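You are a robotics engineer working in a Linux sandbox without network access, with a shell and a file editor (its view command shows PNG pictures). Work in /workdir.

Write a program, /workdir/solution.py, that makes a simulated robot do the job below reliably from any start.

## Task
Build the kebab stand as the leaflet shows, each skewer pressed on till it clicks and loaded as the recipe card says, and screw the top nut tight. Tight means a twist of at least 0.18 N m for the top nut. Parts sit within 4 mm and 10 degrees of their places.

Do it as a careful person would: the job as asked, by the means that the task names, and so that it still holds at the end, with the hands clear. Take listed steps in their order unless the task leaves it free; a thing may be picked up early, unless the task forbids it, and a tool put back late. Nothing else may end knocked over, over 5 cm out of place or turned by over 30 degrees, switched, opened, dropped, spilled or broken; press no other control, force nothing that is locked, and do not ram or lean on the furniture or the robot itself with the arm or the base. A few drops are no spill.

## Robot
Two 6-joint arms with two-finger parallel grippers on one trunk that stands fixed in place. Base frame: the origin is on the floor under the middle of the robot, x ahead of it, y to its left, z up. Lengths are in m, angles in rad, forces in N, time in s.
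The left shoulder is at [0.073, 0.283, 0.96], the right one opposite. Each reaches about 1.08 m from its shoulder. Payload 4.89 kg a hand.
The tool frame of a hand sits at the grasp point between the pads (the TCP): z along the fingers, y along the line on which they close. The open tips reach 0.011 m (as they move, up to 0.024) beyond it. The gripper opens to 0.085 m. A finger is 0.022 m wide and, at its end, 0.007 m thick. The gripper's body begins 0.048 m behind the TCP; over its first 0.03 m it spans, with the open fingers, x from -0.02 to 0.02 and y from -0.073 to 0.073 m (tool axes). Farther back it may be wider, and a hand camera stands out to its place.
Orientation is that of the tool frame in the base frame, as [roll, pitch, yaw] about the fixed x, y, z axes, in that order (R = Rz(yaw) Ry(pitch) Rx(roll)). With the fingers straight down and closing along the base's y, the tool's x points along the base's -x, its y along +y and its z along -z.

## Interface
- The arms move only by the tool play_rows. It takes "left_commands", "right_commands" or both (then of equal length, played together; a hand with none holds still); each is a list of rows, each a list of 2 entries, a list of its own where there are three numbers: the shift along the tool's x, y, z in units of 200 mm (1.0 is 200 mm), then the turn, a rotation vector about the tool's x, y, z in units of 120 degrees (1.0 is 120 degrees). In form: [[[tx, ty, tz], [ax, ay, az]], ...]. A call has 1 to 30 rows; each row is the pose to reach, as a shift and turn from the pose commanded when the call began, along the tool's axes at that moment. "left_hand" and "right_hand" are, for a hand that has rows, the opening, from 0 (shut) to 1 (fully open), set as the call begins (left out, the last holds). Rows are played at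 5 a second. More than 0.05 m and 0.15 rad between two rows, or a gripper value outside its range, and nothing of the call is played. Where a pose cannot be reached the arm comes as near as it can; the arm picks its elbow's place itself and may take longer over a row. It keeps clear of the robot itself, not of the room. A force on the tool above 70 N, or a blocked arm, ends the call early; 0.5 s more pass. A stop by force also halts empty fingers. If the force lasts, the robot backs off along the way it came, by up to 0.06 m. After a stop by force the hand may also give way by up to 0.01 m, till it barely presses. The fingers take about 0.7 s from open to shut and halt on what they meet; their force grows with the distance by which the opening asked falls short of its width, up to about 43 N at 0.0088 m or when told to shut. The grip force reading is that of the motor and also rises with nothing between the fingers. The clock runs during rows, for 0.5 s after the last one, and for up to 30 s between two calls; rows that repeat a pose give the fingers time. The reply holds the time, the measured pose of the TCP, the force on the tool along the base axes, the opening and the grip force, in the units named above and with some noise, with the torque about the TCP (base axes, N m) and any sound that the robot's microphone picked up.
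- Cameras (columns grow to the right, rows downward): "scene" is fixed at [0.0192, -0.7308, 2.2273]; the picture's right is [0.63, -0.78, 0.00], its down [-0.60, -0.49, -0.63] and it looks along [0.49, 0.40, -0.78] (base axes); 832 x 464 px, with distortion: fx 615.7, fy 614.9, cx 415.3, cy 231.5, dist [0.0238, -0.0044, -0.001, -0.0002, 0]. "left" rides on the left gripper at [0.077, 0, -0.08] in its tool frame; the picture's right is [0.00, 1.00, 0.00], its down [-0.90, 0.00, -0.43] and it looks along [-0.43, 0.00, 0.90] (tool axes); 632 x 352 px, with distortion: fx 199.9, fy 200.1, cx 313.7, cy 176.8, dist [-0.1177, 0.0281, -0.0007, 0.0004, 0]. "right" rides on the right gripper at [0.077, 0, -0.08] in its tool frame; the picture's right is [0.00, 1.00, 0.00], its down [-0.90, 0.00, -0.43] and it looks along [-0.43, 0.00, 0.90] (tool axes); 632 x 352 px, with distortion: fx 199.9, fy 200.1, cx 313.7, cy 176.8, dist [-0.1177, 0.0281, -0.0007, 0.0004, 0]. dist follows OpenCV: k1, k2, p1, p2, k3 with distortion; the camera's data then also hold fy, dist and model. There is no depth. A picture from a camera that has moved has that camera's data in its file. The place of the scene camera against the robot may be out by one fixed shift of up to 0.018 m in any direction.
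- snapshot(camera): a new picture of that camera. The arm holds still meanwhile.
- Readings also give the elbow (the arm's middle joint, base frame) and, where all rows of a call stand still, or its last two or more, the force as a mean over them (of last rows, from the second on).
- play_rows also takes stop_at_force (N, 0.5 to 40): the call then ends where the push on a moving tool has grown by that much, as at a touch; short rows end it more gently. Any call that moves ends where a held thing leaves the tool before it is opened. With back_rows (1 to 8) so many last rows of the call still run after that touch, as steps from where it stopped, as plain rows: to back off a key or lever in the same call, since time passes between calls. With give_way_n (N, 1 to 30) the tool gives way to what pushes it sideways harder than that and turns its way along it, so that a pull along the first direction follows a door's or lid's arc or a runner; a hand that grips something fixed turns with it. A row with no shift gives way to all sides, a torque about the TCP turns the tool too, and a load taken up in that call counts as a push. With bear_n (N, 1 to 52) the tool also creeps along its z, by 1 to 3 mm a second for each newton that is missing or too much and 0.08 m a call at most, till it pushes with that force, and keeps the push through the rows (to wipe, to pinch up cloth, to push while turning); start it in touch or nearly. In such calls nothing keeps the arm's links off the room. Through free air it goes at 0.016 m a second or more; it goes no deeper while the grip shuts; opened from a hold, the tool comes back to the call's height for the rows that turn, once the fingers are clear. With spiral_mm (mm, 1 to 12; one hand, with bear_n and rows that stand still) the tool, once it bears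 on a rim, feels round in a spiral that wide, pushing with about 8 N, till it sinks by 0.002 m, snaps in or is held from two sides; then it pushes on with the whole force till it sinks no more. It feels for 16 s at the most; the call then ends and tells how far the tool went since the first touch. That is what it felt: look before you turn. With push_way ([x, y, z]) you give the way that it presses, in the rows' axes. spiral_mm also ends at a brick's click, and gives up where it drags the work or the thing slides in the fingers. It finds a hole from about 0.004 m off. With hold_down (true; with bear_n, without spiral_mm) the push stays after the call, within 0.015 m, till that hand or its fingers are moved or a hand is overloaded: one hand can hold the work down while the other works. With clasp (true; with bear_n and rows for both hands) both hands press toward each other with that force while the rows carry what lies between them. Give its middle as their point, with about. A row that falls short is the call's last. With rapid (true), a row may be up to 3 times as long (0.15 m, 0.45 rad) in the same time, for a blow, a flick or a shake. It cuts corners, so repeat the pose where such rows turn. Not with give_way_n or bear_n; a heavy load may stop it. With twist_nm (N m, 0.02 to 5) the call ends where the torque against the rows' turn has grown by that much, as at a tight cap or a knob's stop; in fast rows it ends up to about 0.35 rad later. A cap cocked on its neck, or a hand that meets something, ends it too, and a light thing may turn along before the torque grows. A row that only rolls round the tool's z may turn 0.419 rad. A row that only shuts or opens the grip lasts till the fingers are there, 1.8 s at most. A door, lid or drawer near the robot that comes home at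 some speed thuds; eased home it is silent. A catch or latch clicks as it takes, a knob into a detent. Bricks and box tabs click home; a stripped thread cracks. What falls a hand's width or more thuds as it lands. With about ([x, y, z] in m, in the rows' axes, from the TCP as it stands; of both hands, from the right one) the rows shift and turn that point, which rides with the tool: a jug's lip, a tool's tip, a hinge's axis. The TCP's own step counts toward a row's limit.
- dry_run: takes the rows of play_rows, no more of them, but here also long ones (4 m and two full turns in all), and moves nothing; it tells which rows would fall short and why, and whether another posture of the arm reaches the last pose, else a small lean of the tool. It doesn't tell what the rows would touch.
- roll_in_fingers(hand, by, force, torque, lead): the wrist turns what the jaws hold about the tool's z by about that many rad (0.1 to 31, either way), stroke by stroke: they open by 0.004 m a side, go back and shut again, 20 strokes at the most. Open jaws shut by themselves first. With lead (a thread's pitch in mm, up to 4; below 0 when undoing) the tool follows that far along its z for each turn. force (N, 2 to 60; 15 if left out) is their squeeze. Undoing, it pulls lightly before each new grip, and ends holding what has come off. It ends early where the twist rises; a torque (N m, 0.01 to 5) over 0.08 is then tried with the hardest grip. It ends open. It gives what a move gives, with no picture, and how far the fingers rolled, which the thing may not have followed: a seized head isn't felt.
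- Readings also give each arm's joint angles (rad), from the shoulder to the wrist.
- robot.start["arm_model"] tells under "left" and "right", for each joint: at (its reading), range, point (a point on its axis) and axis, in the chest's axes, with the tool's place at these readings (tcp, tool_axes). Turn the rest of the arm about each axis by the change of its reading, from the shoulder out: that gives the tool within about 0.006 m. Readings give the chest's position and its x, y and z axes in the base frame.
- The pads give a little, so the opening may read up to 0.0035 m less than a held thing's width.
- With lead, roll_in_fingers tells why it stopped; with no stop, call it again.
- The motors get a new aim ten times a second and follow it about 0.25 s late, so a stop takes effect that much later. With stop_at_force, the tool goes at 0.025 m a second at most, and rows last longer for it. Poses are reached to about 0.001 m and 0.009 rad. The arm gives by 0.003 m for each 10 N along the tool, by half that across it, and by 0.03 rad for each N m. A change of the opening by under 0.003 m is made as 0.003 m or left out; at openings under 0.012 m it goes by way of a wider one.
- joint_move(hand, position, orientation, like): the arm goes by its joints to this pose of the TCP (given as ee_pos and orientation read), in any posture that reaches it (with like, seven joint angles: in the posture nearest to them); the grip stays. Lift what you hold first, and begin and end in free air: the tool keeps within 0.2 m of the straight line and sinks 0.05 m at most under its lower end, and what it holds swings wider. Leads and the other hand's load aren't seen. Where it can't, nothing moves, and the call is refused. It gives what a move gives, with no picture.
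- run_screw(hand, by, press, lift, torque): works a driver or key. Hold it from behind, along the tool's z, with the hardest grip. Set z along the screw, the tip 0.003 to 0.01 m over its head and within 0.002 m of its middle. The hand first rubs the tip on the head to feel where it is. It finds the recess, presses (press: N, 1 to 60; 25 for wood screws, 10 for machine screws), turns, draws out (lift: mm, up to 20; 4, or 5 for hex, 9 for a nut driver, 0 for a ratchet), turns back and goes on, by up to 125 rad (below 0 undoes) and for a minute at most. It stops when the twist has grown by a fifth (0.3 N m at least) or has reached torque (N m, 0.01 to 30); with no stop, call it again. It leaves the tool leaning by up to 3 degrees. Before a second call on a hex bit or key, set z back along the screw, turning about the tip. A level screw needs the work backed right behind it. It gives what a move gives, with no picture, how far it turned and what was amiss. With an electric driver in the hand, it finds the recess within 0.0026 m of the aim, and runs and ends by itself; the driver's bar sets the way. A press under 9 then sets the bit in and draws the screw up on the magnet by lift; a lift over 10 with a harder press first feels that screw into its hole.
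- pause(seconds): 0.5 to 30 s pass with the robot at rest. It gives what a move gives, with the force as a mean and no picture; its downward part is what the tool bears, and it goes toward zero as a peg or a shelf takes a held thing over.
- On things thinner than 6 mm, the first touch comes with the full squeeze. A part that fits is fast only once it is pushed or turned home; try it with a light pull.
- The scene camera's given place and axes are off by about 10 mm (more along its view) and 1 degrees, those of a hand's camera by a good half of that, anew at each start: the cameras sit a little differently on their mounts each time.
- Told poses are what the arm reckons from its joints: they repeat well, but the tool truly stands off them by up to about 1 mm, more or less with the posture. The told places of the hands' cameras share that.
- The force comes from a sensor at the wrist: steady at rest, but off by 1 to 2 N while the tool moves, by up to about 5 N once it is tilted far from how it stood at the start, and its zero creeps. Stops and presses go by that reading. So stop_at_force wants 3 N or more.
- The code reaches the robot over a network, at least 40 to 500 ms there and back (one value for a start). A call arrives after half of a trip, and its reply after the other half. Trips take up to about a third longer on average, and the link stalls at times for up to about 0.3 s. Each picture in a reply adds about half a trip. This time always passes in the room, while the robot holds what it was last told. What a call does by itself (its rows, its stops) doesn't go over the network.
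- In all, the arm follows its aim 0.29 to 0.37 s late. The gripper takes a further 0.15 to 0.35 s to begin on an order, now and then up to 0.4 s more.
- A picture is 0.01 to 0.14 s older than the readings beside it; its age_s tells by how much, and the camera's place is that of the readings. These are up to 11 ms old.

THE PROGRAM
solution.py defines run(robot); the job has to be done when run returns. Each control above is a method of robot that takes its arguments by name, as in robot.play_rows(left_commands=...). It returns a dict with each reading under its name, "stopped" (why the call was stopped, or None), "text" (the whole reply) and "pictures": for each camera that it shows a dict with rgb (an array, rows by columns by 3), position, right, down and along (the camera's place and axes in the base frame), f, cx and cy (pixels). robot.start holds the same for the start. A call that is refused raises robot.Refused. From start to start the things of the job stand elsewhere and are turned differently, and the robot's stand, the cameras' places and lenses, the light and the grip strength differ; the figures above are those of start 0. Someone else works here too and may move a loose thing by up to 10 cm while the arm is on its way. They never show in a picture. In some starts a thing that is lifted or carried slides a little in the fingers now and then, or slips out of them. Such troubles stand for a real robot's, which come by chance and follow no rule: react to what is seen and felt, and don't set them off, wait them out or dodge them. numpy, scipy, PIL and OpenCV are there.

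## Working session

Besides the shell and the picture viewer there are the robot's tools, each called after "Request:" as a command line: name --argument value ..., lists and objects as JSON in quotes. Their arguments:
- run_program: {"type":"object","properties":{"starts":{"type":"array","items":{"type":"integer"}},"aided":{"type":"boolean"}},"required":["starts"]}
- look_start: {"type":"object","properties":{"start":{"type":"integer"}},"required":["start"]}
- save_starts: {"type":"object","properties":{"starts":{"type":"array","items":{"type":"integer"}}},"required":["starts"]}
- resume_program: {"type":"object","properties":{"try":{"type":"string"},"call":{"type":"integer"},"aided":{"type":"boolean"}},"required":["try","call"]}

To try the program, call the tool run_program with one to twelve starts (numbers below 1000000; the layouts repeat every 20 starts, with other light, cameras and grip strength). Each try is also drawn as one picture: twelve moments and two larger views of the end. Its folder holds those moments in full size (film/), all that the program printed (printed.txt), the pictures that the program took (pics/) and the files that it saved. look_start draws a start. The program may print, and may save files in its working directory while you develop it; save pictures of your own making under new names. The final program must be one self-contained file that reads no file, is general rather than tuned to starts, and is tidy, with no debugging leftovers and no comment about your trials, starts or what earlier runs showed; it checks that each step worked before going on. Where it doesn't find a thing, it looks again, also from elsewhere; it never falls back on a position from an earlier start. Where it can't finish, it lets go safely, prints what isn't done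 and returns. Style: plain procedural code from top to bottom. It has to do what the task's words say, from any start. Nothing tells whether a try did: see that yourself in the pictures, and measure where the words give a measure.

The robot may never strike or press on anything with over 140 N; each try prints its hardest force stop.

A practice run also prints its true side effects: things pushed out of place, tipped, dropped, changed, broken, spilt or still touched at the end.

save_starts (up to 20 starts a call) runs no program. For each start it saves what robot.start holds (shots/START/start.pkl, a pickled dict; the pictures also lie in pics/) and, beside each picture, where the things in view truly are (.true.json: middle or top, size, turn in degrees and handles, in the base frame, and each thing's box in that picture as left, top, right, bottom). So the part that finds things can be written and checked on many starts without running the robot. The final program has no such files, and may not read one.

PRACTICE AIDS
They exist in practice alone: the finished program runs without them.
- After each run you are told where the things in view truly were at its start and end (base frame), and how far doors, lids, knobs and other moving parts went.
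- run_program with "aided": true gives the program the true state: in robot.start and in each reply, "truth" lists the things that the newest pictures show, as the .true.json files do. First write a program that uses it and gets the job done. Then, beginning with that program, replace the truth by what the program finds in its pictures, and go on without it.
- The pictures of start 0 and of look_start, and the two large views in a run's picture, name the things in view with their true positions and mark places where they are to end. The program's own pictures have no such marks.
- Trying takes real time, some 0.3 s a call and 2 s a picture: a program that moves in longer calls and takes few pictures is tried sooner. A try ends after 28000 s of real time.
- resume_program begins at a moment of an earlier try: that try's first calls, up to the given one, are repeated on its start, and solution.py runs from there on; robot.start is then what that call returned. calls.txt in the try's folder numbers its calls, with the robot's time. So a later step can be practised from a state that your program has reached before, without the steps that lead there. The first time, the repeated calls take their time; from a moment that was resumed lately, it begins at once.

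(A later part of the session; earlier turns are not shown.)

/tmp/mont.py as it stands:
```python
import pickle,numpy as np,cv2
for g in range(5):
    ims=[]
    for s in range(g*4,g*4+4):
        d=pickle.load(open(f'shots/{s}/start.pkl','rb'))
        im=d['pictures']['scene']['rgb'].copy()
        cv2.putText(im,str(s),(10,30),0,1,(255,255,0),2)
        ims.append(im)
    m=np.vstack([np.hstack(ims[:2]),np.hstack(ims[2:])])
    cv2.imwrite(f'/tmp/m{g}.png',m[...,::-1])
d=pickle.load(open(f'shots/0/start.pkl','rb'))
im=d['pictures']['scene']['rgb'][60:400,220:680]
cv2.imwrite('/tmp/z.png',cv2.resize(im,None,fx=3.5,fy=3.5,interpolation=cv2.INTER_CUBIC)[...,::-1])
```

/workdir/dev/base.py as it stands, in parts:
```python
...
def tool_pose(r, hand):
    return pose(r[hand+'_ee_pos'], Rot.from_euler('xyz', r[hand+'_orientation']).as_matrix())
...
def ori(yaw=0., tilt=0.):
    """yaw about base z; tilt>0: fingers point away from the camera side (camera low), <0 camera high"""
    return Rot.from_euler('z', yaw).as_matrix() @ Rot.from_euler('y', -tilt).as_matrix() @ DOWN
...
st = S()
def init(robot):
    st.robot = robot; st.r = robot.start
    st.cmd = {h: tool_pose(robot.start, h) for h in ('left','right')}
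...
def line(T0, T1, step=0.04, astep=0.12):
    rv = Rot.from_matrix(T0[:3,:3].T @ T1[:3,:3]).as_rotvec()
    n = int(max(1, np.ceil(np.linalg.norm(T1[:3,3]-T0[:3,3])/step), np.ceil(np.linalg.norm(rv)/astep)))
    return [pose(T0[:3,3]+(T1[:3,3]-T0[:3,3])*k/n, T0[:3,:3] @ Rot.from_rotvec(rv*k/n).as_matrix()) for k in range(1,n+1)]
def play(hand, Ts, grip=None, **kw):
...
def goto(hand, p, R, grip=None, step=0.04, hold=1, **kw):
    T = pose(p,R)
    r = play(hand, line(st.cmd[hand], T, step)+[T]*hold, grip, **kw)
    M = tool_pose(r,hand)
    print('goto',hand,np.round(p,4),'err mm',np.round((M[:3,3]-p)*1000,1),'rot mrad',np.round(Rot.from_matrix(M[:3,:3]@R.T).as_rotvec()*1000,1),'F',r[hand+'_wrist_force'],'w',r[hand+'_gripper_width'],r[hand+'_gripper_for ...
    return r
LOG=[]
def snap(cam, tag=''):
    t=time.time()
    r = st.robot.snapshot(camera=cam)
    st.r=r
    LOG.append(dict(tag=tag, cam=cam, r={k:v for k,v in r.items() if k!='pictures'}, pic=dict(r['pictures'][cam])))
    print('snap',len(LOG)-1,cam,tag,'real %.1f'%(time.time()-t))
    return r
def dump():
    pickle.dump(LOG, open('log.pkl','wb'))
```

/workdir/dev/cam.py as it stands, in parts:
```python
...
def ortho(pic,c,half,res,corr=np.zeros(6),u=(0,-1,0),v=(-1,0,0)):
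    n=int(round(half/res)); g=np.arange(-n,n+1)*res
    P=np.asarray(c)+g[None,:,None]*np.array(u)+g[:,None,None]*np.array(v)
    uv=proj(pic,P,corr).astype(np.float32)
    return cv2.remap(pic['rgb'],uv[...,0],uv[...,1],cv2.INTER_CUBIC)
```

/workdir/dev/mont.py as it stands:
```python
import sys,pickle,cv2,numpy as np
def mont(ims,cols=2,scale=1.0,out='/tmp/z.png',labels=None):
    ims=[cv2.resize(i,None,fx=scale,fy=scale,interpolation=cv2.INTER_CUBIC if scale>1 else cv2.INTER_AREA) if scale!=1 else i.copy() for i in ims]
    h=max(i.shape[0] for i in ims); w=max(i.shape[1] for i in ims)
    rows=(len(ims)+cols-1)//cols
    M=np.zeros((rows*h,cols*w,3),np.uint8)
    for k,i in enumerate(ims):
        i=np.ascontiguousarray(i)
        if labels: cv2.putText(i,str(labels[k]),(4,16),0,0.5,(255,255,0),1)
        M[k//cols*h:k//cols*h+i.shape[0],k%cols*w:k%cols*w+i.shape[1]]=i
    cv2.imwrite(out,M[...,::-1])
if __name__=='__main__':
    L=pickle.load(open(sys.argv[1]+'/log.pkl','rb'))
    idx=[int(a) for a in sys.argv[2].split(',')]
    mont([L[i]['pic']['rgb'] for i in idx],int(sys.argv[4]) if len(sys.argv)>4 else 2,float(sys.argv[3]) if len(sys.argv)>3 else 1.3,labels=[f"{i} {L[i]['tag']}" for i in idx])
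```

View /tmp/z.png

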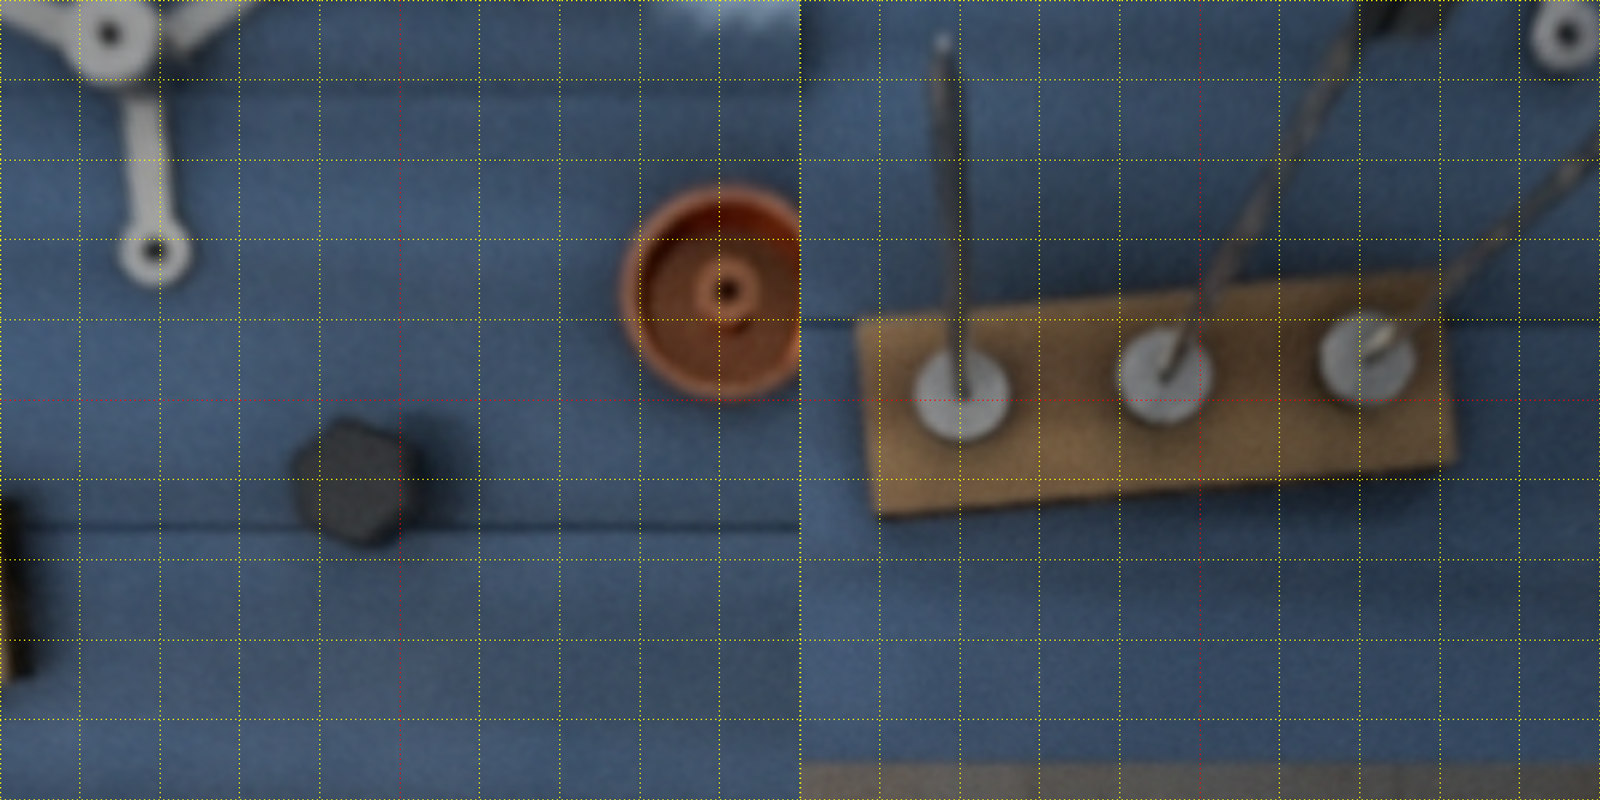

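```bash
cd /workdir/dev; cat > e2.py <<'E'
def run(robot):
    init(robot)
    goto('left',[0.5,0.45,1.05],ori())
    h='right'
    goto(h,[0.6,-0.265,0.95],ori(0,0.5)); 
    goto(h,[0.645,-0.265,0.84],ori(0,0.9)); snap(h,'skew')
    goto(h,[0.645,-0.265,0.90],ori(0,1.1)); snap(h,'skewtop')
    goto(h,[0.645,-0.439,0.90],ori(0,0.9))
    goto(h,[0.75,-0.439,0.82],ori(0,0.7)); snap(h,'nut')
    goto(h,[0.80,-0.531,0.82],ori(0,0.7)); snap(h,'cup')
    goto(h,[0.80,-0.531,0.90],ori(0,0.0)); 
    goto(h,[0.729,-0.439,0.80],ori(0,0.0)); snap(h,'nut top')
    goto(h,[0.852,-0.359,0.96],ori(0,0.0)); 
    goto(h,[0.852,-0.359,0.785],ori(0,0.3)); snap(h,'holder')
    goto(h,[0.852,-0.359,0.96],ori(0,0.0)); 
    goto(h,[0.68,-0.02,1.0],ori(0,0.6)); 
    goto(h,[0.76,-0.0205,0.94],ori(0,1.0)); snap(h,'post')
    goto(h,[0.70,-0.0205,0.94],ori(0,0.6)); 
    goto(h,[0.75,-0.0205,0.815],ori(0,0.55)); snap(h,'pegs')
    goto(h,[0.79,-0.0205,0.82],ori(0,0.45)); snap(h,'pegs2')
    goto(h,[0.72,-0.0205,0.85],ori(0,0.45))
    goto(h,[0.72,-0.0205,0.97],ori(0,0.0))
    dump()
E
sed -i 's/goto(h,\[0.79,-0.0205,0.82\],ori(0,0.45)); snap(h,.pegs2.)//' e2.py
cat base.py e2.py > ../solution.py
```

```text
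(no output)
```

Request:
run_program --starts '[10]' --aided true

```text
start 10: the program ran to its end; ended at 42 s after 26 calls; force stops 0; side effects: none; picture: runs/004_start10/film.png
truly, at the start (base frame, m): kebab stand middle [0.79, -0.05, 0.826], turned -90.0 degrees; corn wheel middle [0.669, 0.131, 0.761], turned 28.0 degrees; onion round middle [0.929, 0.049, 0.748], turned 144.0 degrees; courgette round middle [0.969, 0.274, 0.749], turned -19.0 degrees; tomato chunk middle [0.883, 0.496, 0.751], turned 77.0 degrees; courgette round middle [0.868, 0.345, 0.757], turned -114.0 degrees; tomato chunk middle [0.82, 0.183, 0.759], turned 13.0 degrees; corn wheel middle [0.634, 0.029, 0.753], turned 21.0 degrees; onion round middle [0.742, 0.28, 0.756], turned 89.0 degrees; onion round middle [0.693, 0.398, 0.753], turned 10.0 degrees; courgette round middle [0.801, 0.111, 0.755], turned 19.0 degrees; tomato chunk middle [0.804, 0.433, 0.751], turned -27.0 degrees; corn wheel middle [0.664, 0.253, 0.761], turned -164.0 degrees; three-armed holder middle [0.852, -0.359, 0.749], turned -25.0 degrees; butter cup middle [0.779, -0.531, 0.751], turned -178.0 degrees; upright skewer middle [0.692, -0.215, 0.811], turned -85.0 degrees
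truly, at the end (base frame, m): kebab stand middle [0.79, -0.05, 0.826], turned -90.0 degrees; corn wheel middle [0.669, 0.131, 0.761], turned 28.0 degrees; onion round middle [0.929, 0.049, 0.748], turned 144.0 degrees; courgette round middle [0.969, 0.274, 0.749], turned -19.0 degrees; tomato chunk middle [0.883, 0.496, 0.751], turned 77.0 degrees; courgette round middle [0.868, 0.345, 0.757], turned -114.0 degrees; tomato chunk middle [0.82, 0.183, 0.759], turned 13.0 degrees; corn wheel middle [0.634, 0.029, 0.753], turned 21.0 degrees; onion round middle [0.742, 0.28, 0.756], turned 89.0 degrees; onion round middle [0.693, 0.398, 0.753], turned 10.0 degrees; courgette round middle [0.801, 0.111, 0.755], turned 19.0 degrees; tomato chunk middle [0.804, 0.433, 0.751], turned -27.0 degrees; corn wheel middle [0.664, 0.253, 0.761], turned -164.0 degrees; three-armed holder middle [0.852, -0.359, 0.749], turned -25.0 degrees; butter cup middle [0.779, -0.531, 0.751], turned -178.0 degrees; upright skewer middle [0.692, -0.215, 0.811], turned -85.0 degrees
] rot mrad [ 1.  -1.   2.8] F [-1.0, 0.0, -0.8] w 0.0852 0.1 stop None t 6.4 real 1.5 []
snap 0 right skew real 1.3
goto right [ 0.645 -0.265  0.9  ] err mm [-0.6  0.2 -0.2] rot mrad [-0.7  2.   4.2] F [-0.6, 0.2, -0.6] w 0.0852 0.1 stop None t 8.5 real 1.1 []
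snap 1 right skewtop real 0.9
goto right [ 0.645 -0.439  0.9  ] err mm [-0.4 -0.4  0. ] rot mrad [ 2.2 -1.   2.2] F [-0.3, 0.0, -0.2] w 0.0852 0.1 stop None t 11.2 real 1.7 []
goto right [ 0.75  -0.439  0.82 ] err mm [-0.5  0.1 -0.5] rot mrad [1.2 0.  2.6] F [-0.9, -0.4, -0.5] w 0.0852 0.0 stop None t 13.2 real 1.5 []
snap 2 right nut real 1.4
goto right [ 0.8   -0.531  0.82 ] err mm [-0.3 -0.1  0.1] rot mrad [ 2.7 -0.   1.9] F [-0.1, -0.3, -0.7] w 0.0852 0.0 stop None t 15.5 real 1.4 []
snap 3 right cup real 0.9
goto right [ 0.8   -0.531  0.9  ] err mm [-0.5  0.1  0.1] rot mrad [0.6 2.  1.6] F [0.3, -0.1, -0.2] w 0.0852 0.2 stop None t 18.5 real 1.8 []
goto right [ 0.729 -0.439  0.8  ] err mm [ 0.  -0.2 -0.1] rot mrad [0.6 0.  1.6] F [0.3, 0.4, 0.1] w 0.0852 0.0 stop None t 20.5 real 1.7 []
snap 4 right nut top real 0.8
goto right [ 0.852 -0.359  0.96 ] err mm [-0.7  0.5  0.1] rot mrad [0.6 2.  1.6] F [-0.4, 0.3, -0.3] w 0.0852 0.1 stop None t 23.4 real 1.8 []
goto right [ 0.852 -0.359  0.785] err mm [-0.5 -0.3 -0.5] rot mrad [0.6 0.  1.8] F [-0.4, -0.2, 0.0] w 0.0852 0.1 stop None t 25.6 real 1.4 []
snap 5 right holder real 1.3
goto right [ 0.852 -0.359  0.96 ] err mm [-0.8 -0.1  0.7] rot mrad [-0.6  2.   1.6] F [-0.2, 0.1, -0.2] w 0.0852 0.0 stop None t 28.4 real 1.6 []
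goto right [ 0.68 -0.02  1.  ] err mm [-0.5  0.1  0.6] rot mrad [ 0.5  3.  -0.1] F [-0.2, -1.3, -0.5] w 0.0852 0.0 stop None t 31.5 real 2.2 []
goto right [ 0.76   -0.0205  0.94  ] err mm [-0.8 -0.3  0.2] rot mrad [-1.9  1.   0.6] F [-0.8, 0.2, -0.5] w 0.0852 0.1 stop None t 33.5 real 1.8 []
snap 6 right post real 0.9
goto right [ 0.7    -0.0205  0.94  ] err mm [-0.2 -0.3  0.1] rot mrad [-1.3 -0.  -0.3] F [-0.7, -0.4, -0.6] w 0.0852 0.1 stop None t 36.1 real 1.4 []
goto right [ 0.75   -0.0205  0.815 ] err mm [-0.3 -0.3  0. ] rot mrad [-3.1 -3.  -3.5] F [-0.2, -0.3, -0.2] w 0.0852 0.0 stop None t 38.0 real 1.3 []
snap 7 right pegs real 1.3
goto right [ 0.72   -0.0205  0.85  ] err mm [-0.2 -0.1  0.2] rot mrad [-3.2 -2.  -3.2] F [0.0, -0.2, -0.6] w 0.0852 0.1 stop None t 40.3 real 1.2 []
goto right [ 0.72   -0.0205  0.97  ] err mm [-0.2  0.2 -0.2] rot mrad [-1.6  1.  -3.6] F [-0.2, 0.2, -0.1] w 0.0852 0.0 stop None t 42.3 real 1.3 []
```

```bash
cd /workdir/dev; cat > c3.py <<'E'
from cam import *
L=pickle.load(open('../runs/004_start10/log.pkl','rb'))
corr=np.array([-0.0056,-0.0012,0.0005,-0.0083,0.0046,-0.0019])
def grid(im,c,half,res,step=0.01,vert=True):
    im=im.copy(); n=im.shape[0]//2
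    for k in range(-int(half/step),int(half/step)+1):
        p=int(round(n+k*step/res)); 
        if p>=im.shape[0]: continue
        im[p,::6]=(255,255,0) if k else (255,0,0); im[::6,p]=(255,255,0) if k else (255,0,0)
        cv2.putText(im,'%.3f'%(c[2]-k*step if vert else c[0]-k*step),(2,p-2),0,0.4,(255,255,255),1)
    return im
def side(i,c,half):
    res=half/270
    im=ortho(L[i]['pic'],c,half,res,corr,v=(0,0,-1))
    im=np.clip(255*(im/255.)**0.7,0,255).astype(np.uint8)
    return grid(im,c,half,res)
ims=[side(0,[0.6964,-0.265,0.76],0.03),side(1,[0.6964,-0.265,0.87],0.03),side(2,[0.729,-0.439,0.76],0.03),side(3,[0.779,-0.531,0.76],0.04),side(5,[0.852,-0.359,0.75],0.03),side(6,[0.79,-0.0205,0.88],0.04),side(7,[0.764,-0.0205-0.045,0.75],0.02),side(7,[0.79,-0.0205-0.085,0.75],0.03)]
c=[0.729,-0.439,0.768]
ims.append(grid(ortho(L[4]['pic'],c,0.03,0.03/270,corr)*2,c,0.03,0.03/270,vert=False))
mont(ims,3,1)
E
python c3.py
```

```text
(no output)
```

View /tmp/z.png

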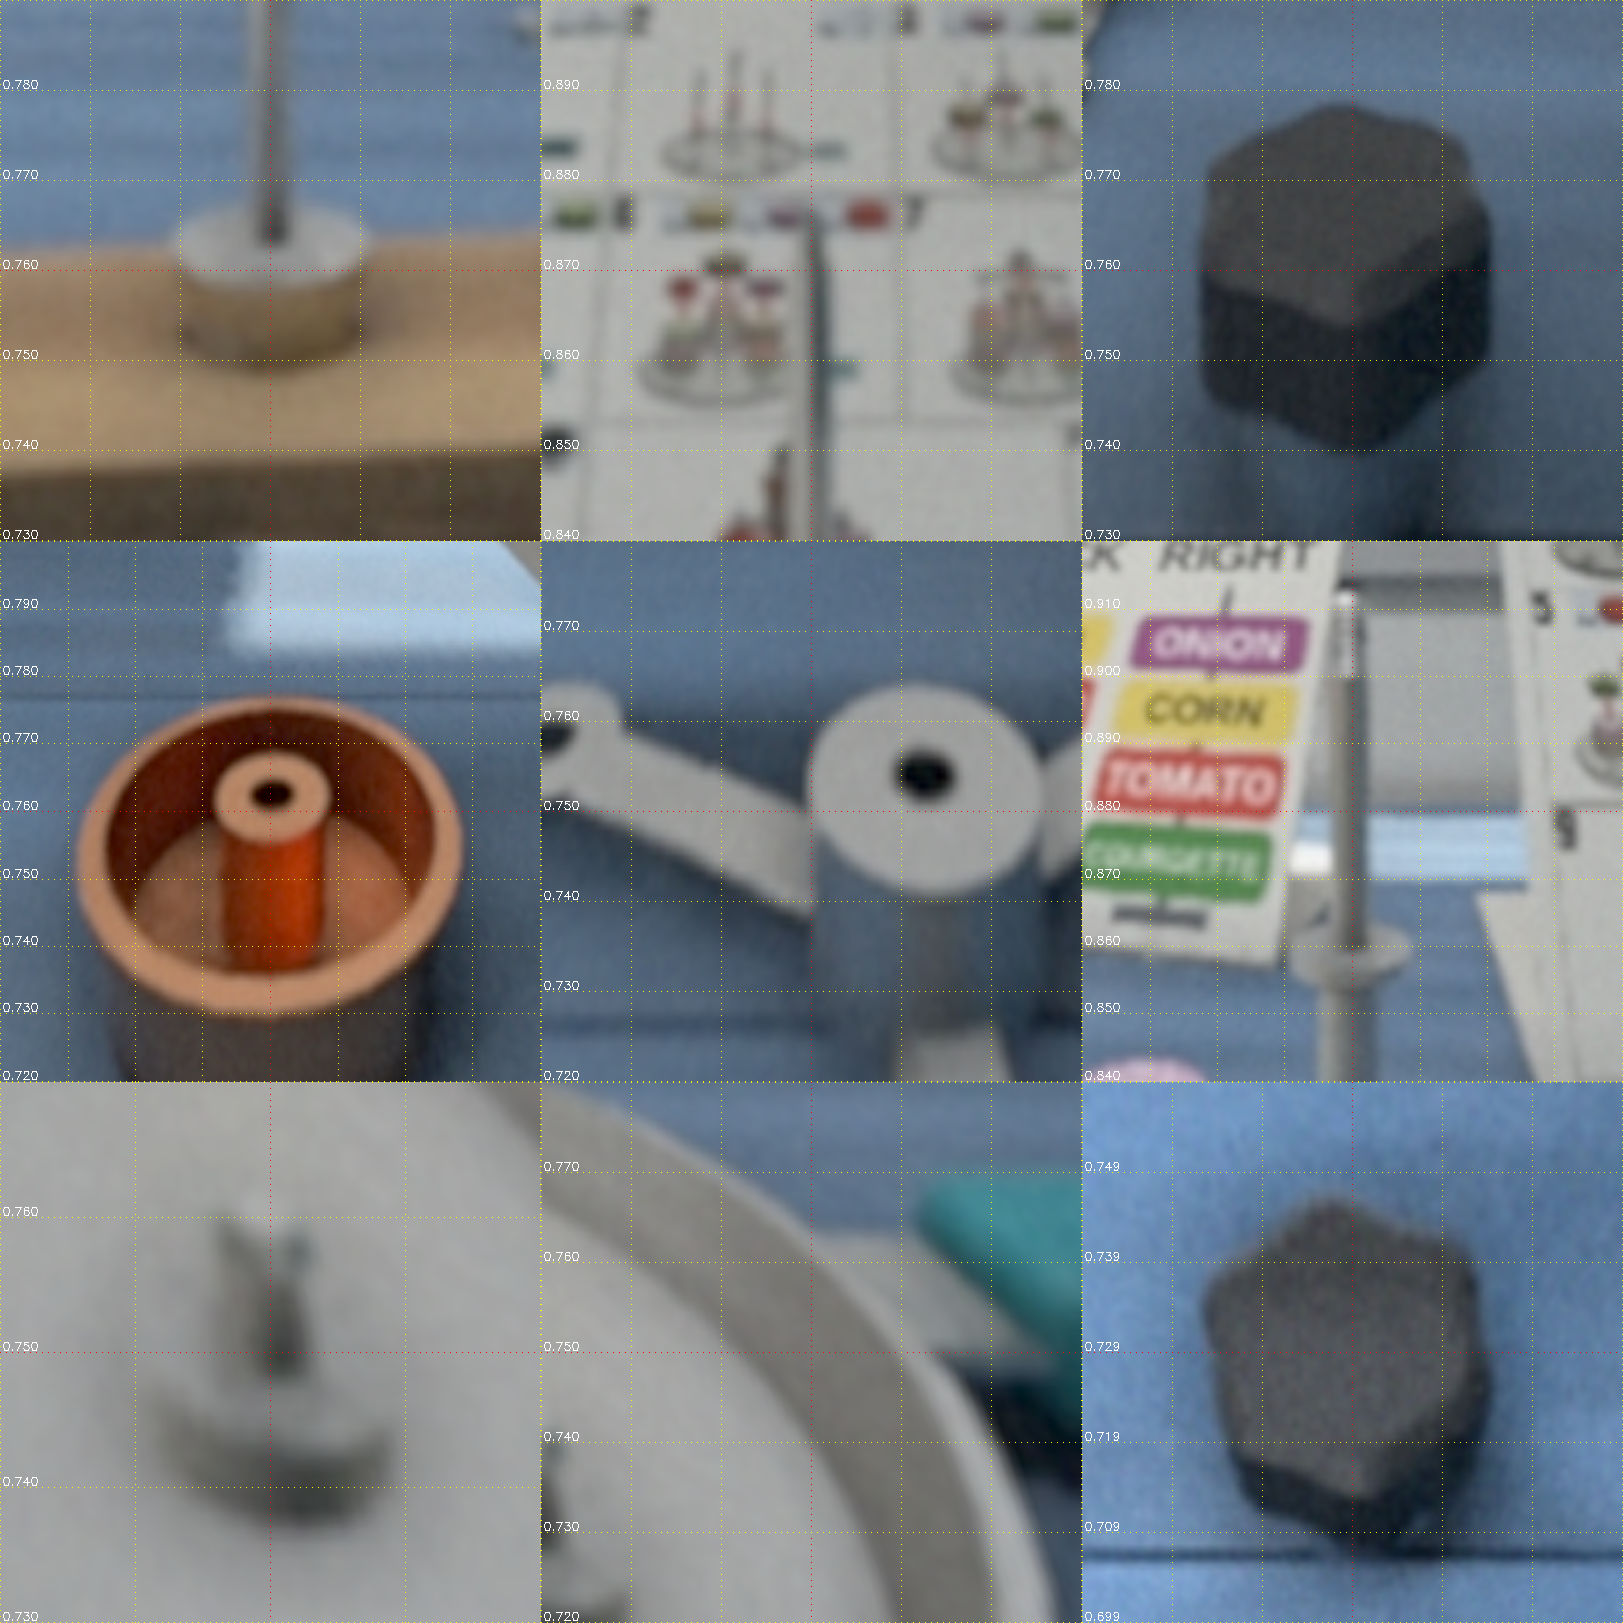

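```bash
cd /workdir/dev; cat > e3.py <<'E'
def show(r,h):
    print('   ',r['clock'],r[h+'_ee_pos'],r[h+'_orientation'],'F',r[h+'_wrist_force'],'T',r[h+'_ft_torque'],'w',r[h+'_gripper_width'],r[h+'_gripper_force'],'| stopped:',r['stopped'],{k:v for k,v in r.items() if not k.startswith(('left','right','chest')) and k not in('text','pictures','truth','clock','stopped')})
    ex=[l for l in r['text'].split('\n') if not l.startswith(('left','right','chest','clock'))]
    if ex: print('      TEXT',ex)
def stay(h,n=3,grip=None,**kw):
    r=play(h,[st.cmd[h]]*n,grip,**kw); show(r,h); return r
def run(robot):
    init(robot)
    h='right'
    goto('left',[0.72,0.25,1.0],ori(-1.57,0.3))
    goto('left',[0.765,0.12,0.89],ori(-1.57,0.9))
    c=np.array([0.79,-0.0205])
    sk=[0.692,-0.215]
    goto(h,[*sk,0.95],ori(0),grip=0.4)
    goto(h,[*sk,0.85],ori(0)); snap(h,'pre')
    stay(h,1,grip=0.0); stay(h,3); snap(h,'held')
    goto(h,[*sk,0.86],ori(0)); 
    goto(h,[*sk,0.93],ori(0)); snap(h,'lifted')
    a=np.radians(-120); p=c+0.052*np.array([np.cos(a),np.sin(a)])
    R=ori(np.radians(60))
    goto(h,[*p,0.93],R); snap(h,'over'); snap('left','over')
    goto(h,[*p,0.87],R); snap(h,'over2'); snap('left','over2')
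    r=goto(h,[*p,0.845],R,step=0.003,hold=0,stop_at_force=4); show(r,h)
    snap(h,'touch'); snap('left','touch')
    for f in (5,10,15,20,30,40):
        r=stay(h,8,bear_n=f)
        if 'click' in r['text']: break
    snap(h,'pressed'); snap('left','pressed')
    r=stay(h,3)
    T=st.cmd[h].copy(); T[2,3]+=0.004
    r=play(h,line(st.cmd[h],T,0.001),stop_at_force=4); show(r,h)
    stay(h,4,grip=0.4)
    goto(h,[*p,0.95],R); snap(h,'after'); snap('left','after')
    dump()
E
cat base.py e3.py > ../solution.py
```

```text
(no output)
```

Request:
run_program --starts '[10]' --aided true

```text
start 10: the program ran to its end; ended at 54 s after 34 calls; force stops 0; side effects: none; picture: runs/005_start10/film.png
truly, at the start (base frame, m): kebab stand middle [0.79, -0.05, 0.826], turned -90.0 degrees; corn wheel middle [0.669, 0.131, 0.761], turned 28.0 degrees; onion round middle [0.929, 0.049, 0.748], turned 144.0 degrees; courgette round middle [0.969, 0.274, 0.749], turned -19.0 degrees; tomato chunk middle [0.883, 0.496, 0.751], turned 77.0 degrees; courgette round middle [0.868, 0.345, 0.757], turned -114.0 degrees; tomato chunk middle [0.82, 0.183, 0.759], turned 13.0 degrees; corn wheel middle [0.634, 0.029, 0.753], turned 21.0 degrees; onion round middle [0.742, 0.28, 0.756], turned 89.0 degrees; onion round middle [0.693, 0.398, 0.753], turned 10.0 degrees; courgette round middle [0.801, 0.111, 0.755], turned 19.0 degrees; tomato chunk middle [0.804, 0.433, 0.751], turned -27.0 degrees; corn wheel middle [0.664, 0.253, 0.761], turned -164.0 degrees; three-armed holder middle [0.852, -0.359, 0.749], turned -25.0 degrees; butter cup middle [0.779, -0.531, 0.751], turned -178.0 degrees; upright skewer middle [0.692, -0.215, 0.811], turned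 -85.0 degrees
truly, at the end (base frame, m): kebab stand middle [0.792, -0.047, 0.826], turned -90.0 degrees; corn wheel middle [0.669, 0.131, 0.761], turned 28.0 degrees; onion round middle [0.929, 0.049, 0.748], turned 144.0 degrees; courgette round middle [0.969, 0.274, 0.749], turned -19.0 degrees; courgette round middle [0.868, 0.345, 0.757], turned -114.0 degrees; tomato chunk middle [0.82, 0.183, 0.759], turned 13.0 degrees; corn wheel middle [0.634, 0.029, 0.753], turned 21.0 degrees; onion round middle [0.742, 0.28, 0.756], turned 89.0 degrees; onion round middle [0.693, 0.398, 0.753], turned 10.0 degrees; courgette round middle [0.801, 0.111, 0.755], turned 19.0 degrees; corn wheel middle [0.664, 0.253, 0.761], turned -164.0 degrees; three-armed holder middle [0.852, -0.359, 0.749], turned -25.0 degrees; butter cup middle [0.779, -0.531, 0.751], turned -178.0 degrees; upright skewer middle [0.766, -0.063, 0.816], turned -20.0 degrees; upright skewer middle [0.697, -0.265, 0.811], turned -85.0 degrees; upright skewer middle [0.701, -0.315, 0.811], turned -85.0 degrees
y as much as was asked; the commanded pose now lies on the row's line, as far along as the tool got {'stopped in row 7 (right hand)': "the force on the tool changed by as much as was asked; the commanded pose now lies on the row's line, as far along as the tool got"}
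      TEXT ["stopped in row 7 (right hand): the force on the tool changed by as much as was asked; the commanded pose now lies on the row's line, as far along as the tool got"]
snap 7 right touch real 1.1
snap 8 left touch real 1.4
    31.3 [0.7641, -0.0654, 0.8562] [-3.141, -0.002, -2.091] F [-0.5, 0.2, 3.9] T [-0.07, 0.02, 0.0] w 0.0048 30.5 | stopped: None {}
    33.8 [0.7643, -0.0651, 0.8562] [-3.141, -0.002, -2.091] F [-1.2, -0.1, 9.4] T [-0.08, 0.08, 0.0] w 0.0048 30.8 | stopped: None {}
    36.4 [0.7644, -0.0649, 0.8561] [-3.141, 0.002, -2.091] F [-1.4, 0.4, 12.8] T [0.03, 0.05, -0.02] w 0.0048 31.5 | stopped: None {}
    39.0 [0.765, -0.0646, 0.8556] [-3.141, 0.003, -2.091] F [-1.8, 0.8, 19.3] T [0.04, 0.12, -0.02] w 0.0048 31.2 | stopped: None {}
    41.6 [0.7649, -0.0646, 0.8358] [-3.142, 0.005, -2.091] F [-1.2, 0.7, 18.9] T [0.1, 0.17, 0.01] w 0.0048 31.5 | stopped: None {}
    44.1 [0.7656, -0.0645, 0.8335] [-3.138, 0.019, -2.089] F [-6.8, -2.3, 39.7] T [0.33, 0.17, -0.01] w 0.0048 31.1 | stopped: None {'heard': 'snap'}
      TEXT ['heard: snap']
snap 9 right pressed real 1.0
snap 10 left pressed real 1.4
    46.8 [0.7656, -0.0645, 0.8334] [-3.138, 0.019, -2.089] F [-5.8, -1.6, 38.6] T [0.28, 0.18, 0.0] w 0.0048 30.5 | stopped: None {}
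    49.2 [0.7655, -0.0645, 0.8335] [-3.14, 0.019, -2.089] F [1.8, 1.9, 2.0] T [0.15, -0.1, 0.0] w 0.0048 31.0 | stopped: stopped in row 5 (right hand): the force on the tool changed by as much as was asked; the commanded pose now lies on the row's line, as far along as the tool got {'stopped in row 5 (right hand)': "the force on the tool changed by as much as was asked; the commanded pose now lies on the row's line, as far along as the tool got"}
      TEXT ["stopped in row 5 (right hand): the force on the tool changed by as much as was asked; the commanded pose now lies on the row's line, as far along as the tool got"]
    51.3 [0.7644, -0.0657, 0.8335] [-3.142, 0.002, -2.089] F [0.4, -0.2, 3.6] T [0.03, 0.06, 0.0] w 0.034 0.1 | stopped: None {}
goto right [ 0.764  -0.0655  0.95  ] err mm [-0.4  0.4 -0.7] rot mrad [-18.1  14.7  -5.6] F [0.5, 0.0, -0.4] w 0.034 0.2 stop None t 53.2 real 1.6 []
snap 11 right after real 1.2
snap 12 left after real 0.9
```

```bash
cd /workdir/runs/005_start10; grep -v '^snap' printed.txt | head -16 | cut -c1-220; python /workdir/dev/mont.py . 1,4,5,8,10,12 1.3
```

```text
goto left [0.72 0.25 1.  ] err mm [-0.5 -0.2  0.4] rot mrad [ 0.   0.4 -2.7] F [0.4, 0.4, 0.0] w 0.0852 0.0 stop None t 3.8 real 2.6 []
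goto left [0.765 0.12  0.89 ] err mm [-0.1  0.5  0. ] rot mrad [-4.   0.4  1.9] F [1.3, 0.0, -0.1] w 0.0852 0.2 stop None t 6.0 real 1.5 []
goto right [ 0.692 -0.215  0.95 ] err mm [-0.4 -0.2 -0.3] rot mrad [-0.4 -2.   1.6] F [-0.2, -0.1, 0.4] w 0.0344 0.1 stop None t 8.3 real 2.0 []
goto right [ 0.692 -0.215  0.85 ] err mm [-0.1  0.1 -0.2] rot mrad [-0.4 -2.   1.6] F [0.0, -0.1, 0.4] w 0.0344 0.0 stop None t 10.1 real 1.2 []
    12.6 [0.6918, -0.2149, 0.8499] [3.142, 0.002, -3.14] F [0.1, -0.1, 0.2] T [0.01, 0.02, -0.01] w 0.0048 31.1 | stopped: None {}
    14.2 [0.6918, -0.2149, 0.8499] [3.142, 0.002, -3.14] F [0.1, 0.1, 0.1] T [-0.02, 0.02, -0.01] w 0.0048 31.2 | stopped: None {}
goto right [ 0.692 -0.215  0.86 ] err mm [-0.1 -0.1  0. ] rot mrad [-0.4 -2.   1.6] F [0.2, 0.2, -0.9] w 0.0048 31.4 stop None t 16.2 real 2.0 []
goto right [ 0.692 -0.215  0.93 ] err mm [-0.3  0.   0.5] rot mrad [-0.4 -2.   1.6] F [0.3, 0.0, -0.9] w 0.0048 31.2 stop None t 17.7 real 1.6 []
goto right [ 0.764  -0.0655  0.93  ] err mm [0.1 0.  0. ] rot mrad [ 3.5 -3.9 -4.6] F [0.1, -0.1, -0.7] w 0.0048 31.0 stop None t 21.3 real 3.5 []
goto right [ 0.764  -0.0655  0.87  ] err mm [-0.3  0.   0. ] rot mrad [-2.   0.5  3.4] F [0.0, -0.2, -0.6] w 0.0048 31.2 stop None t 24.0 real 1.8 []
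goto right [ 0.764  -0.0655  0.845 ] err mm [-0.3  0.  11.2] rot mrad [-0.9  2.4  3.4] F [-0.3, 0.4, 0.0] w 0.0048 31.3 stop stopped in row 7 (right hand): the force on the tool changed by as much as was asked; the comma
    27.4 [0.7637, -0.0655, 0.8562] [3.14, -0.002, -2.091] F [-0.3, 0.4, 0.0] T [-0.05, -0.05, 0.0] w 0.0048 31.3 | stopped: stopped in row 7 (right hand): the force on the tool changed by as much as was asked; the comman
      TEXT ["stopped in row 7 (right hand): the force on the tool changed by as much as was asked; the commanded pose now lies on the row's line, as far along as the tool got"]
    31.3 [0.7641, -0.0654, 0.8562] [-3.141, -0.002, -2.091] F [-0.5, 0.2, 3.9] T [-0.07, 0.02, 0.0] w 0.0048 30.5 | stopped: None {}
    33.8 [0.7643, -0.0651, 0.8562] [-3.141, -0.002, -2.091] F [-1.2, -0.1, 9.4] T [-0.08, 0.08, 0.0] w 0.0048 30.8 | stopped: None {}
    36.4 [0.7644, -0.0649, 0.8561] [-3.141, 0.002, -2.091] F [-1.4, 0.4, 12.8] T [0.03, 0.05, -0.02] w 0.0048 31.5 | stopped: None {}
```

View /tmp/z.png

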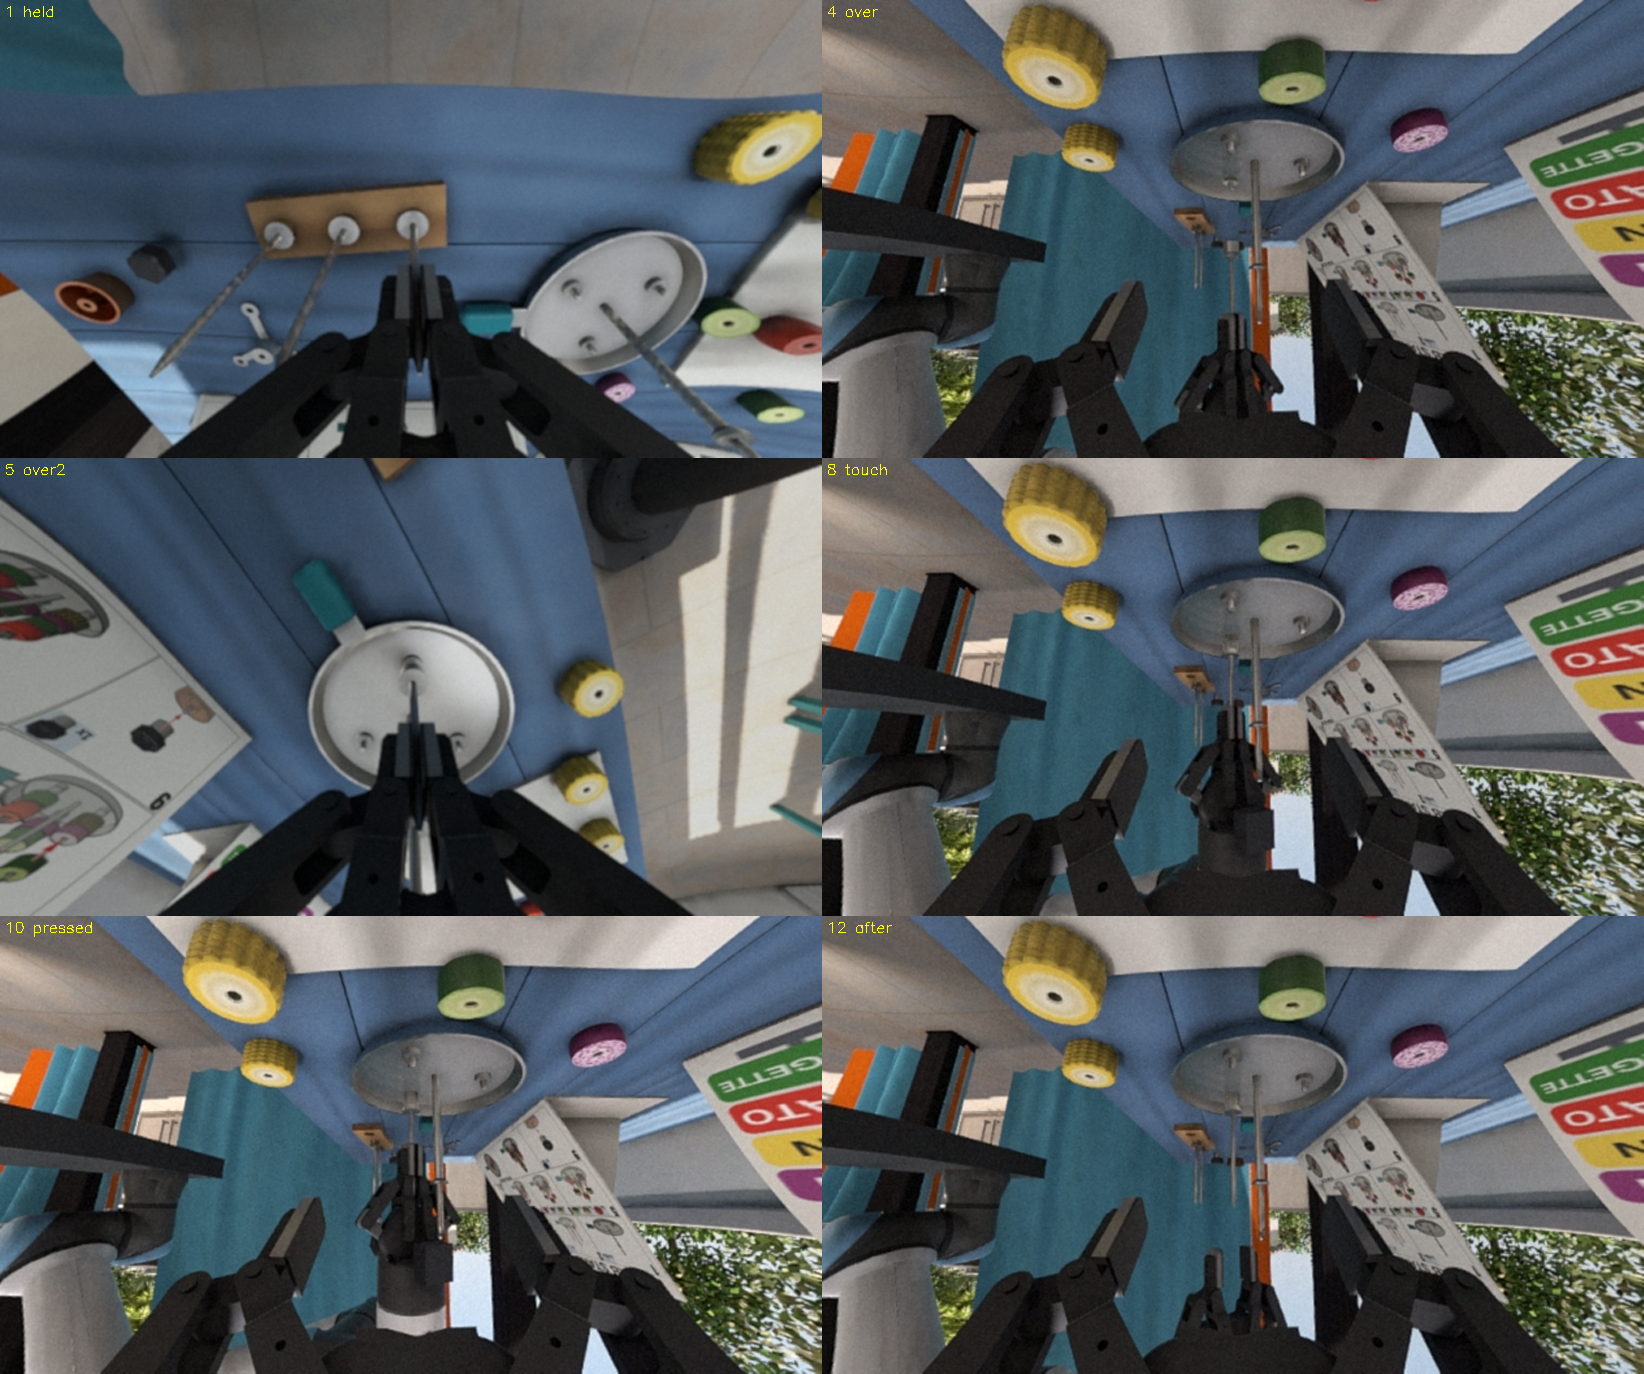

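```bash
cd /workdir/dev; cat > e4.py <<'E'
def run(robot):
    init(robot)
    h='right'
    goto('left',[0.66,0.25,1.1],ori(-1.57,0.3))
    goto('left',[0.66,0.13,1.12],ori(-1.57,0.9))
    for g,yaw in ((1.0,0),(0.5,0),(0.0,0),(0.0,1.57),(0.5,1.57),(1.0,1.57),(0.5,0),(0.5,-1.57)):
        r=goto(h,[0.66,0.0,0.95],ori(yaw),grip=g,hold=3); snap('left','g%.1f yaw%.1f'%(g,yaw)); LOG[-1]['T']=tool_pose(r,h); snap('right','g%.1f'%g)
    goto('left',[0.66,0.25,1.12],ori(-1.57,0.9))
    dump()
E
cat base.py e4.py > ../solution.py
```

```text
(no output)
```

Request:
run_program --starts '[10]'

```text
start 10: the program ran to its end; ended at 43 s after 27 calls; force stops 0; side effects: none; picture: runs/006_start10/film.png
truly, at the start (base frame, m): kebab stand middle [0.79, -0.05, 0.826], turned -90.0 degrees; corn wheel middle [0.669, 0.131, 0.761], turned 28.0 degrees; onion round middle [0.929, 0.049, 0.748], turned 144.0 degrees; courgette round middle [0.969, 0.274, 0.749], turned -19.0 degrees; tomato chunk middle [0.883, 0.496, 0.751], turned 77.0 degrees; courgette round middle [0.868, 0.345, 0.757], turned -114.0 degrees; tomato chunk middle [0.82, 0.183, 0.759], turned 13.0 degrees; corn wheel middle [0.634, 0.029, 0.753], turned 21.0 degrees; onion round middle [0.742, 0.28, 0.756], turned 89.0 degrees; onion round middle [0.693, 0.398, 0.753], turned 10.0 degrees; courgette round middle [0.801, 0.111, 0.755], turned 19.0 degrees; tomato chunk middle [0.804, 0.433, 0.751], turned -27.0 degrees; corn wheel middle [0.664, 0.253, 0.761], turned -164.0 degrees; three-armed holder middle [0.852, -0.359, 0.749], turned -25.0 degrees; butter cup middle [0.779, -0.531, 0.751], turned -178.0 degrees; upright skewer middle [0.692, -0.215, 0.811], turned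 -85.0 degrees
truly, at the end (base frame, m): kebab stand middle [0.79, -0.05, 0.826], turned -90.0 degrees; corn wheel middle [0.669, 0.131, 0.761], turned 28.0 degrees; onion round middle [0.929, 0.049, 0.748], turned 144.0 degrees; courgette round middle [0.969, 0.274, 0.749], turned -19.0 degrees; tomato chunk middle [0.883, 0.496, 0.751], turned 77.0 degrees; tomato chunk middle [0.82, 0.183, 0.759], turned 13.0 degrees; corn wheel middle [0.634, 0.029, 0.753], turned 21.0 degrees; onion round middle [0.742, 0.28, 0.756], turned 89.0 degrees; onion round middle [0.693, 0.398, 0.753], turned 10.0 degrees; courgette round middle [0.801, 0.111, 0.755], turned 19.0 degrees; tomato chunk middle [0.804, 0.433, 0.751], turned -27.0 degrees; corn wheel middle [0.664, 0.253, 0.761], turned -164.0 degrees; three-armed holder middle [0.852, -0.359, 0.749], turned -25.0 degrees; butter cup middle [0.779, -0.531, 0.751], turned -178.0 degrees; upright skewer middle [0.692, -0.215, 0.811], turned -85.0 degrees; upright skewer middle [0.697, -0.265, 0.811], turned -85.0 degrees
goto left [0.66 0.25 1.1 ] err mm [-0.3 -0.3  0.1] rot mrad [-2.  -6.3 -2.6] F [0.6, 0.1, 0.0] w 0.0852 0.0 stop None t 3.8 real 2.6 []
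goto left [0.66 0.13 1.12] err mm [-0.7 -0.2  0.2] rot mrad [ 1.   1.  -1.8] F [1.1, 0.4, -0.1] w 0.0852 0.2 stop None t 6.0 real 1.5 []
goto right [0.66 0.   0.95] err mm [-0.5  0.1  0. ] rot mrad [-0.4 -0.   0.4] F [0.1, 0.0, 0.2] w 0.0852 0.1 stop None t 8.9 real 2.2 []
snap 0 left g1.0 yaw0.0 real 1.2
snap 1 right g1.0 real 0.9
goto right [0.66 0.   0.95] err mm [-0.5  0.   0. ] rot mrad [-0.4 -0.   0.4] F [0.0, 0.0, 0.4] w 0.0424 0.0 stop None t 12.4 real 1.6 []
snap 2 left g0.5 yaw0.0 real 1.2
snap 3 right g0.5 real 0.9
goto right [0.66 0.   0.95] err mm [-0.5  0.  -0.1] rot mrad [-0.4 -0.   0.4] F [0.3, 0.1, 0.3] w 0.0 26.9 stop None t 16.2 real 2.0 []
snap 4 left g0.0 yaw0.0 real 0.9
snap 5 right g0.0 real 0.9
goto right [0.66 0.   0.95] err mm [-0.4  0.   0.2] rot mrad [ 2.   1.6 -2.4] F [0.1, 0.5, -0.2] w 0.0 26.5 stop None t 21.7 real 3.3 []
snap 6 left g0.0 yaw1.6 real 1.4
snap 7 right g0.0 real 1.0
goto right [0.66 0.   0.95] err mm [-0.4  0.   0.2] rot mrad [ 2.   1.6 -2.4] F [0.2, 0.5, -0.1] w 0.0424 0.1 stop None t 25.2 real 1.7 []
snap 8 left g0.5 yaw1.6 real 0.9
snap 9 right g0.5 real 0.9
goto right [0.66 0.   0.95] err mm [-0.4  0.   0.2] rot mrad [ 2.   1.6 -2.4] F [0.0, 0.5, -0.2] w 0.0852 0.2 stop None t 28.7 real 1.6 []
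snap 10 left g1.0 yaw1.6 real 1.3
snap 11 right g1.0 real 1.0
goto right [0.66 0.   0.95] err mm [-0.2  0.   0.5] rot mrad [ 0.6 -2.   3.6] F [-0.2, 0.7, 0.1] w 0.0428 0.0 stop None t 34.2 real 3.0 []
snap 12 left g0.5 yaw0.0 real 1.3
snap 13 right g0.5 real 0.9
goto right [0.66 0.   0.95] err mm [-0.1 -0.2 -0.2] rot mrad [-3.   1.6 -2.6] F [-0.2, 0.0, 0.3] w 0.0428 0.0 stop None t 39.8 real 3.2 []
snap 14 left g0.5 yaw-1.6 real 1.4
snap 15 right g0.5 real 1.0
goto left [0.66 0.25 1.12] err mm [ 0.3 -0.2  0.5] rot mrad [-1.   1.   0.2] F [1.6, -0.4, 0.0] w 0.0852 0.1 stop None t 42.8 real 1.4 []
```

```bash
cd /workdir/dev; cat > c4.py <<'E'
from cam import *
L=pickle.load(open('../runs/006_start10/log.pkl','rb'))
corr=np.zeros(6)
def grid(im,c,half,res,step=0.02):
    im=im.copy(); n=im.shape[0]//2
    for k in range(-int(half/step),int(half/step)+1):
        p=int(round(n+k*step/res)); 
        if p>=im.shape[0]: continue
        im[p,::4]=(255,255,0) if k else (255,0,0); im[::4,p]=(255,255,0) if k else (255,0,0)
        cv2.putText(im,'%.3f'%(c[2]-k*step-0.95),(2,p-2),0,0.4,(255,0,255),1)
    return im
def side(i,c,half):
    res=half/270
    im=ortho(L[i]['pic'],c,half,res,corr,u=(-1,0,0),v=(0,0,-1))
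    im=np.clip(255*(im/255.)**0.5,0,255).astype(np.uint8)
    return grid(im,c,half,res)
ims=[side(i,[0.66,0,1.01],0.12) for i in (0,4,6,8,10,14)]
mont(ims,3,1)
E
python c4.py
```

```text
(no output)
```

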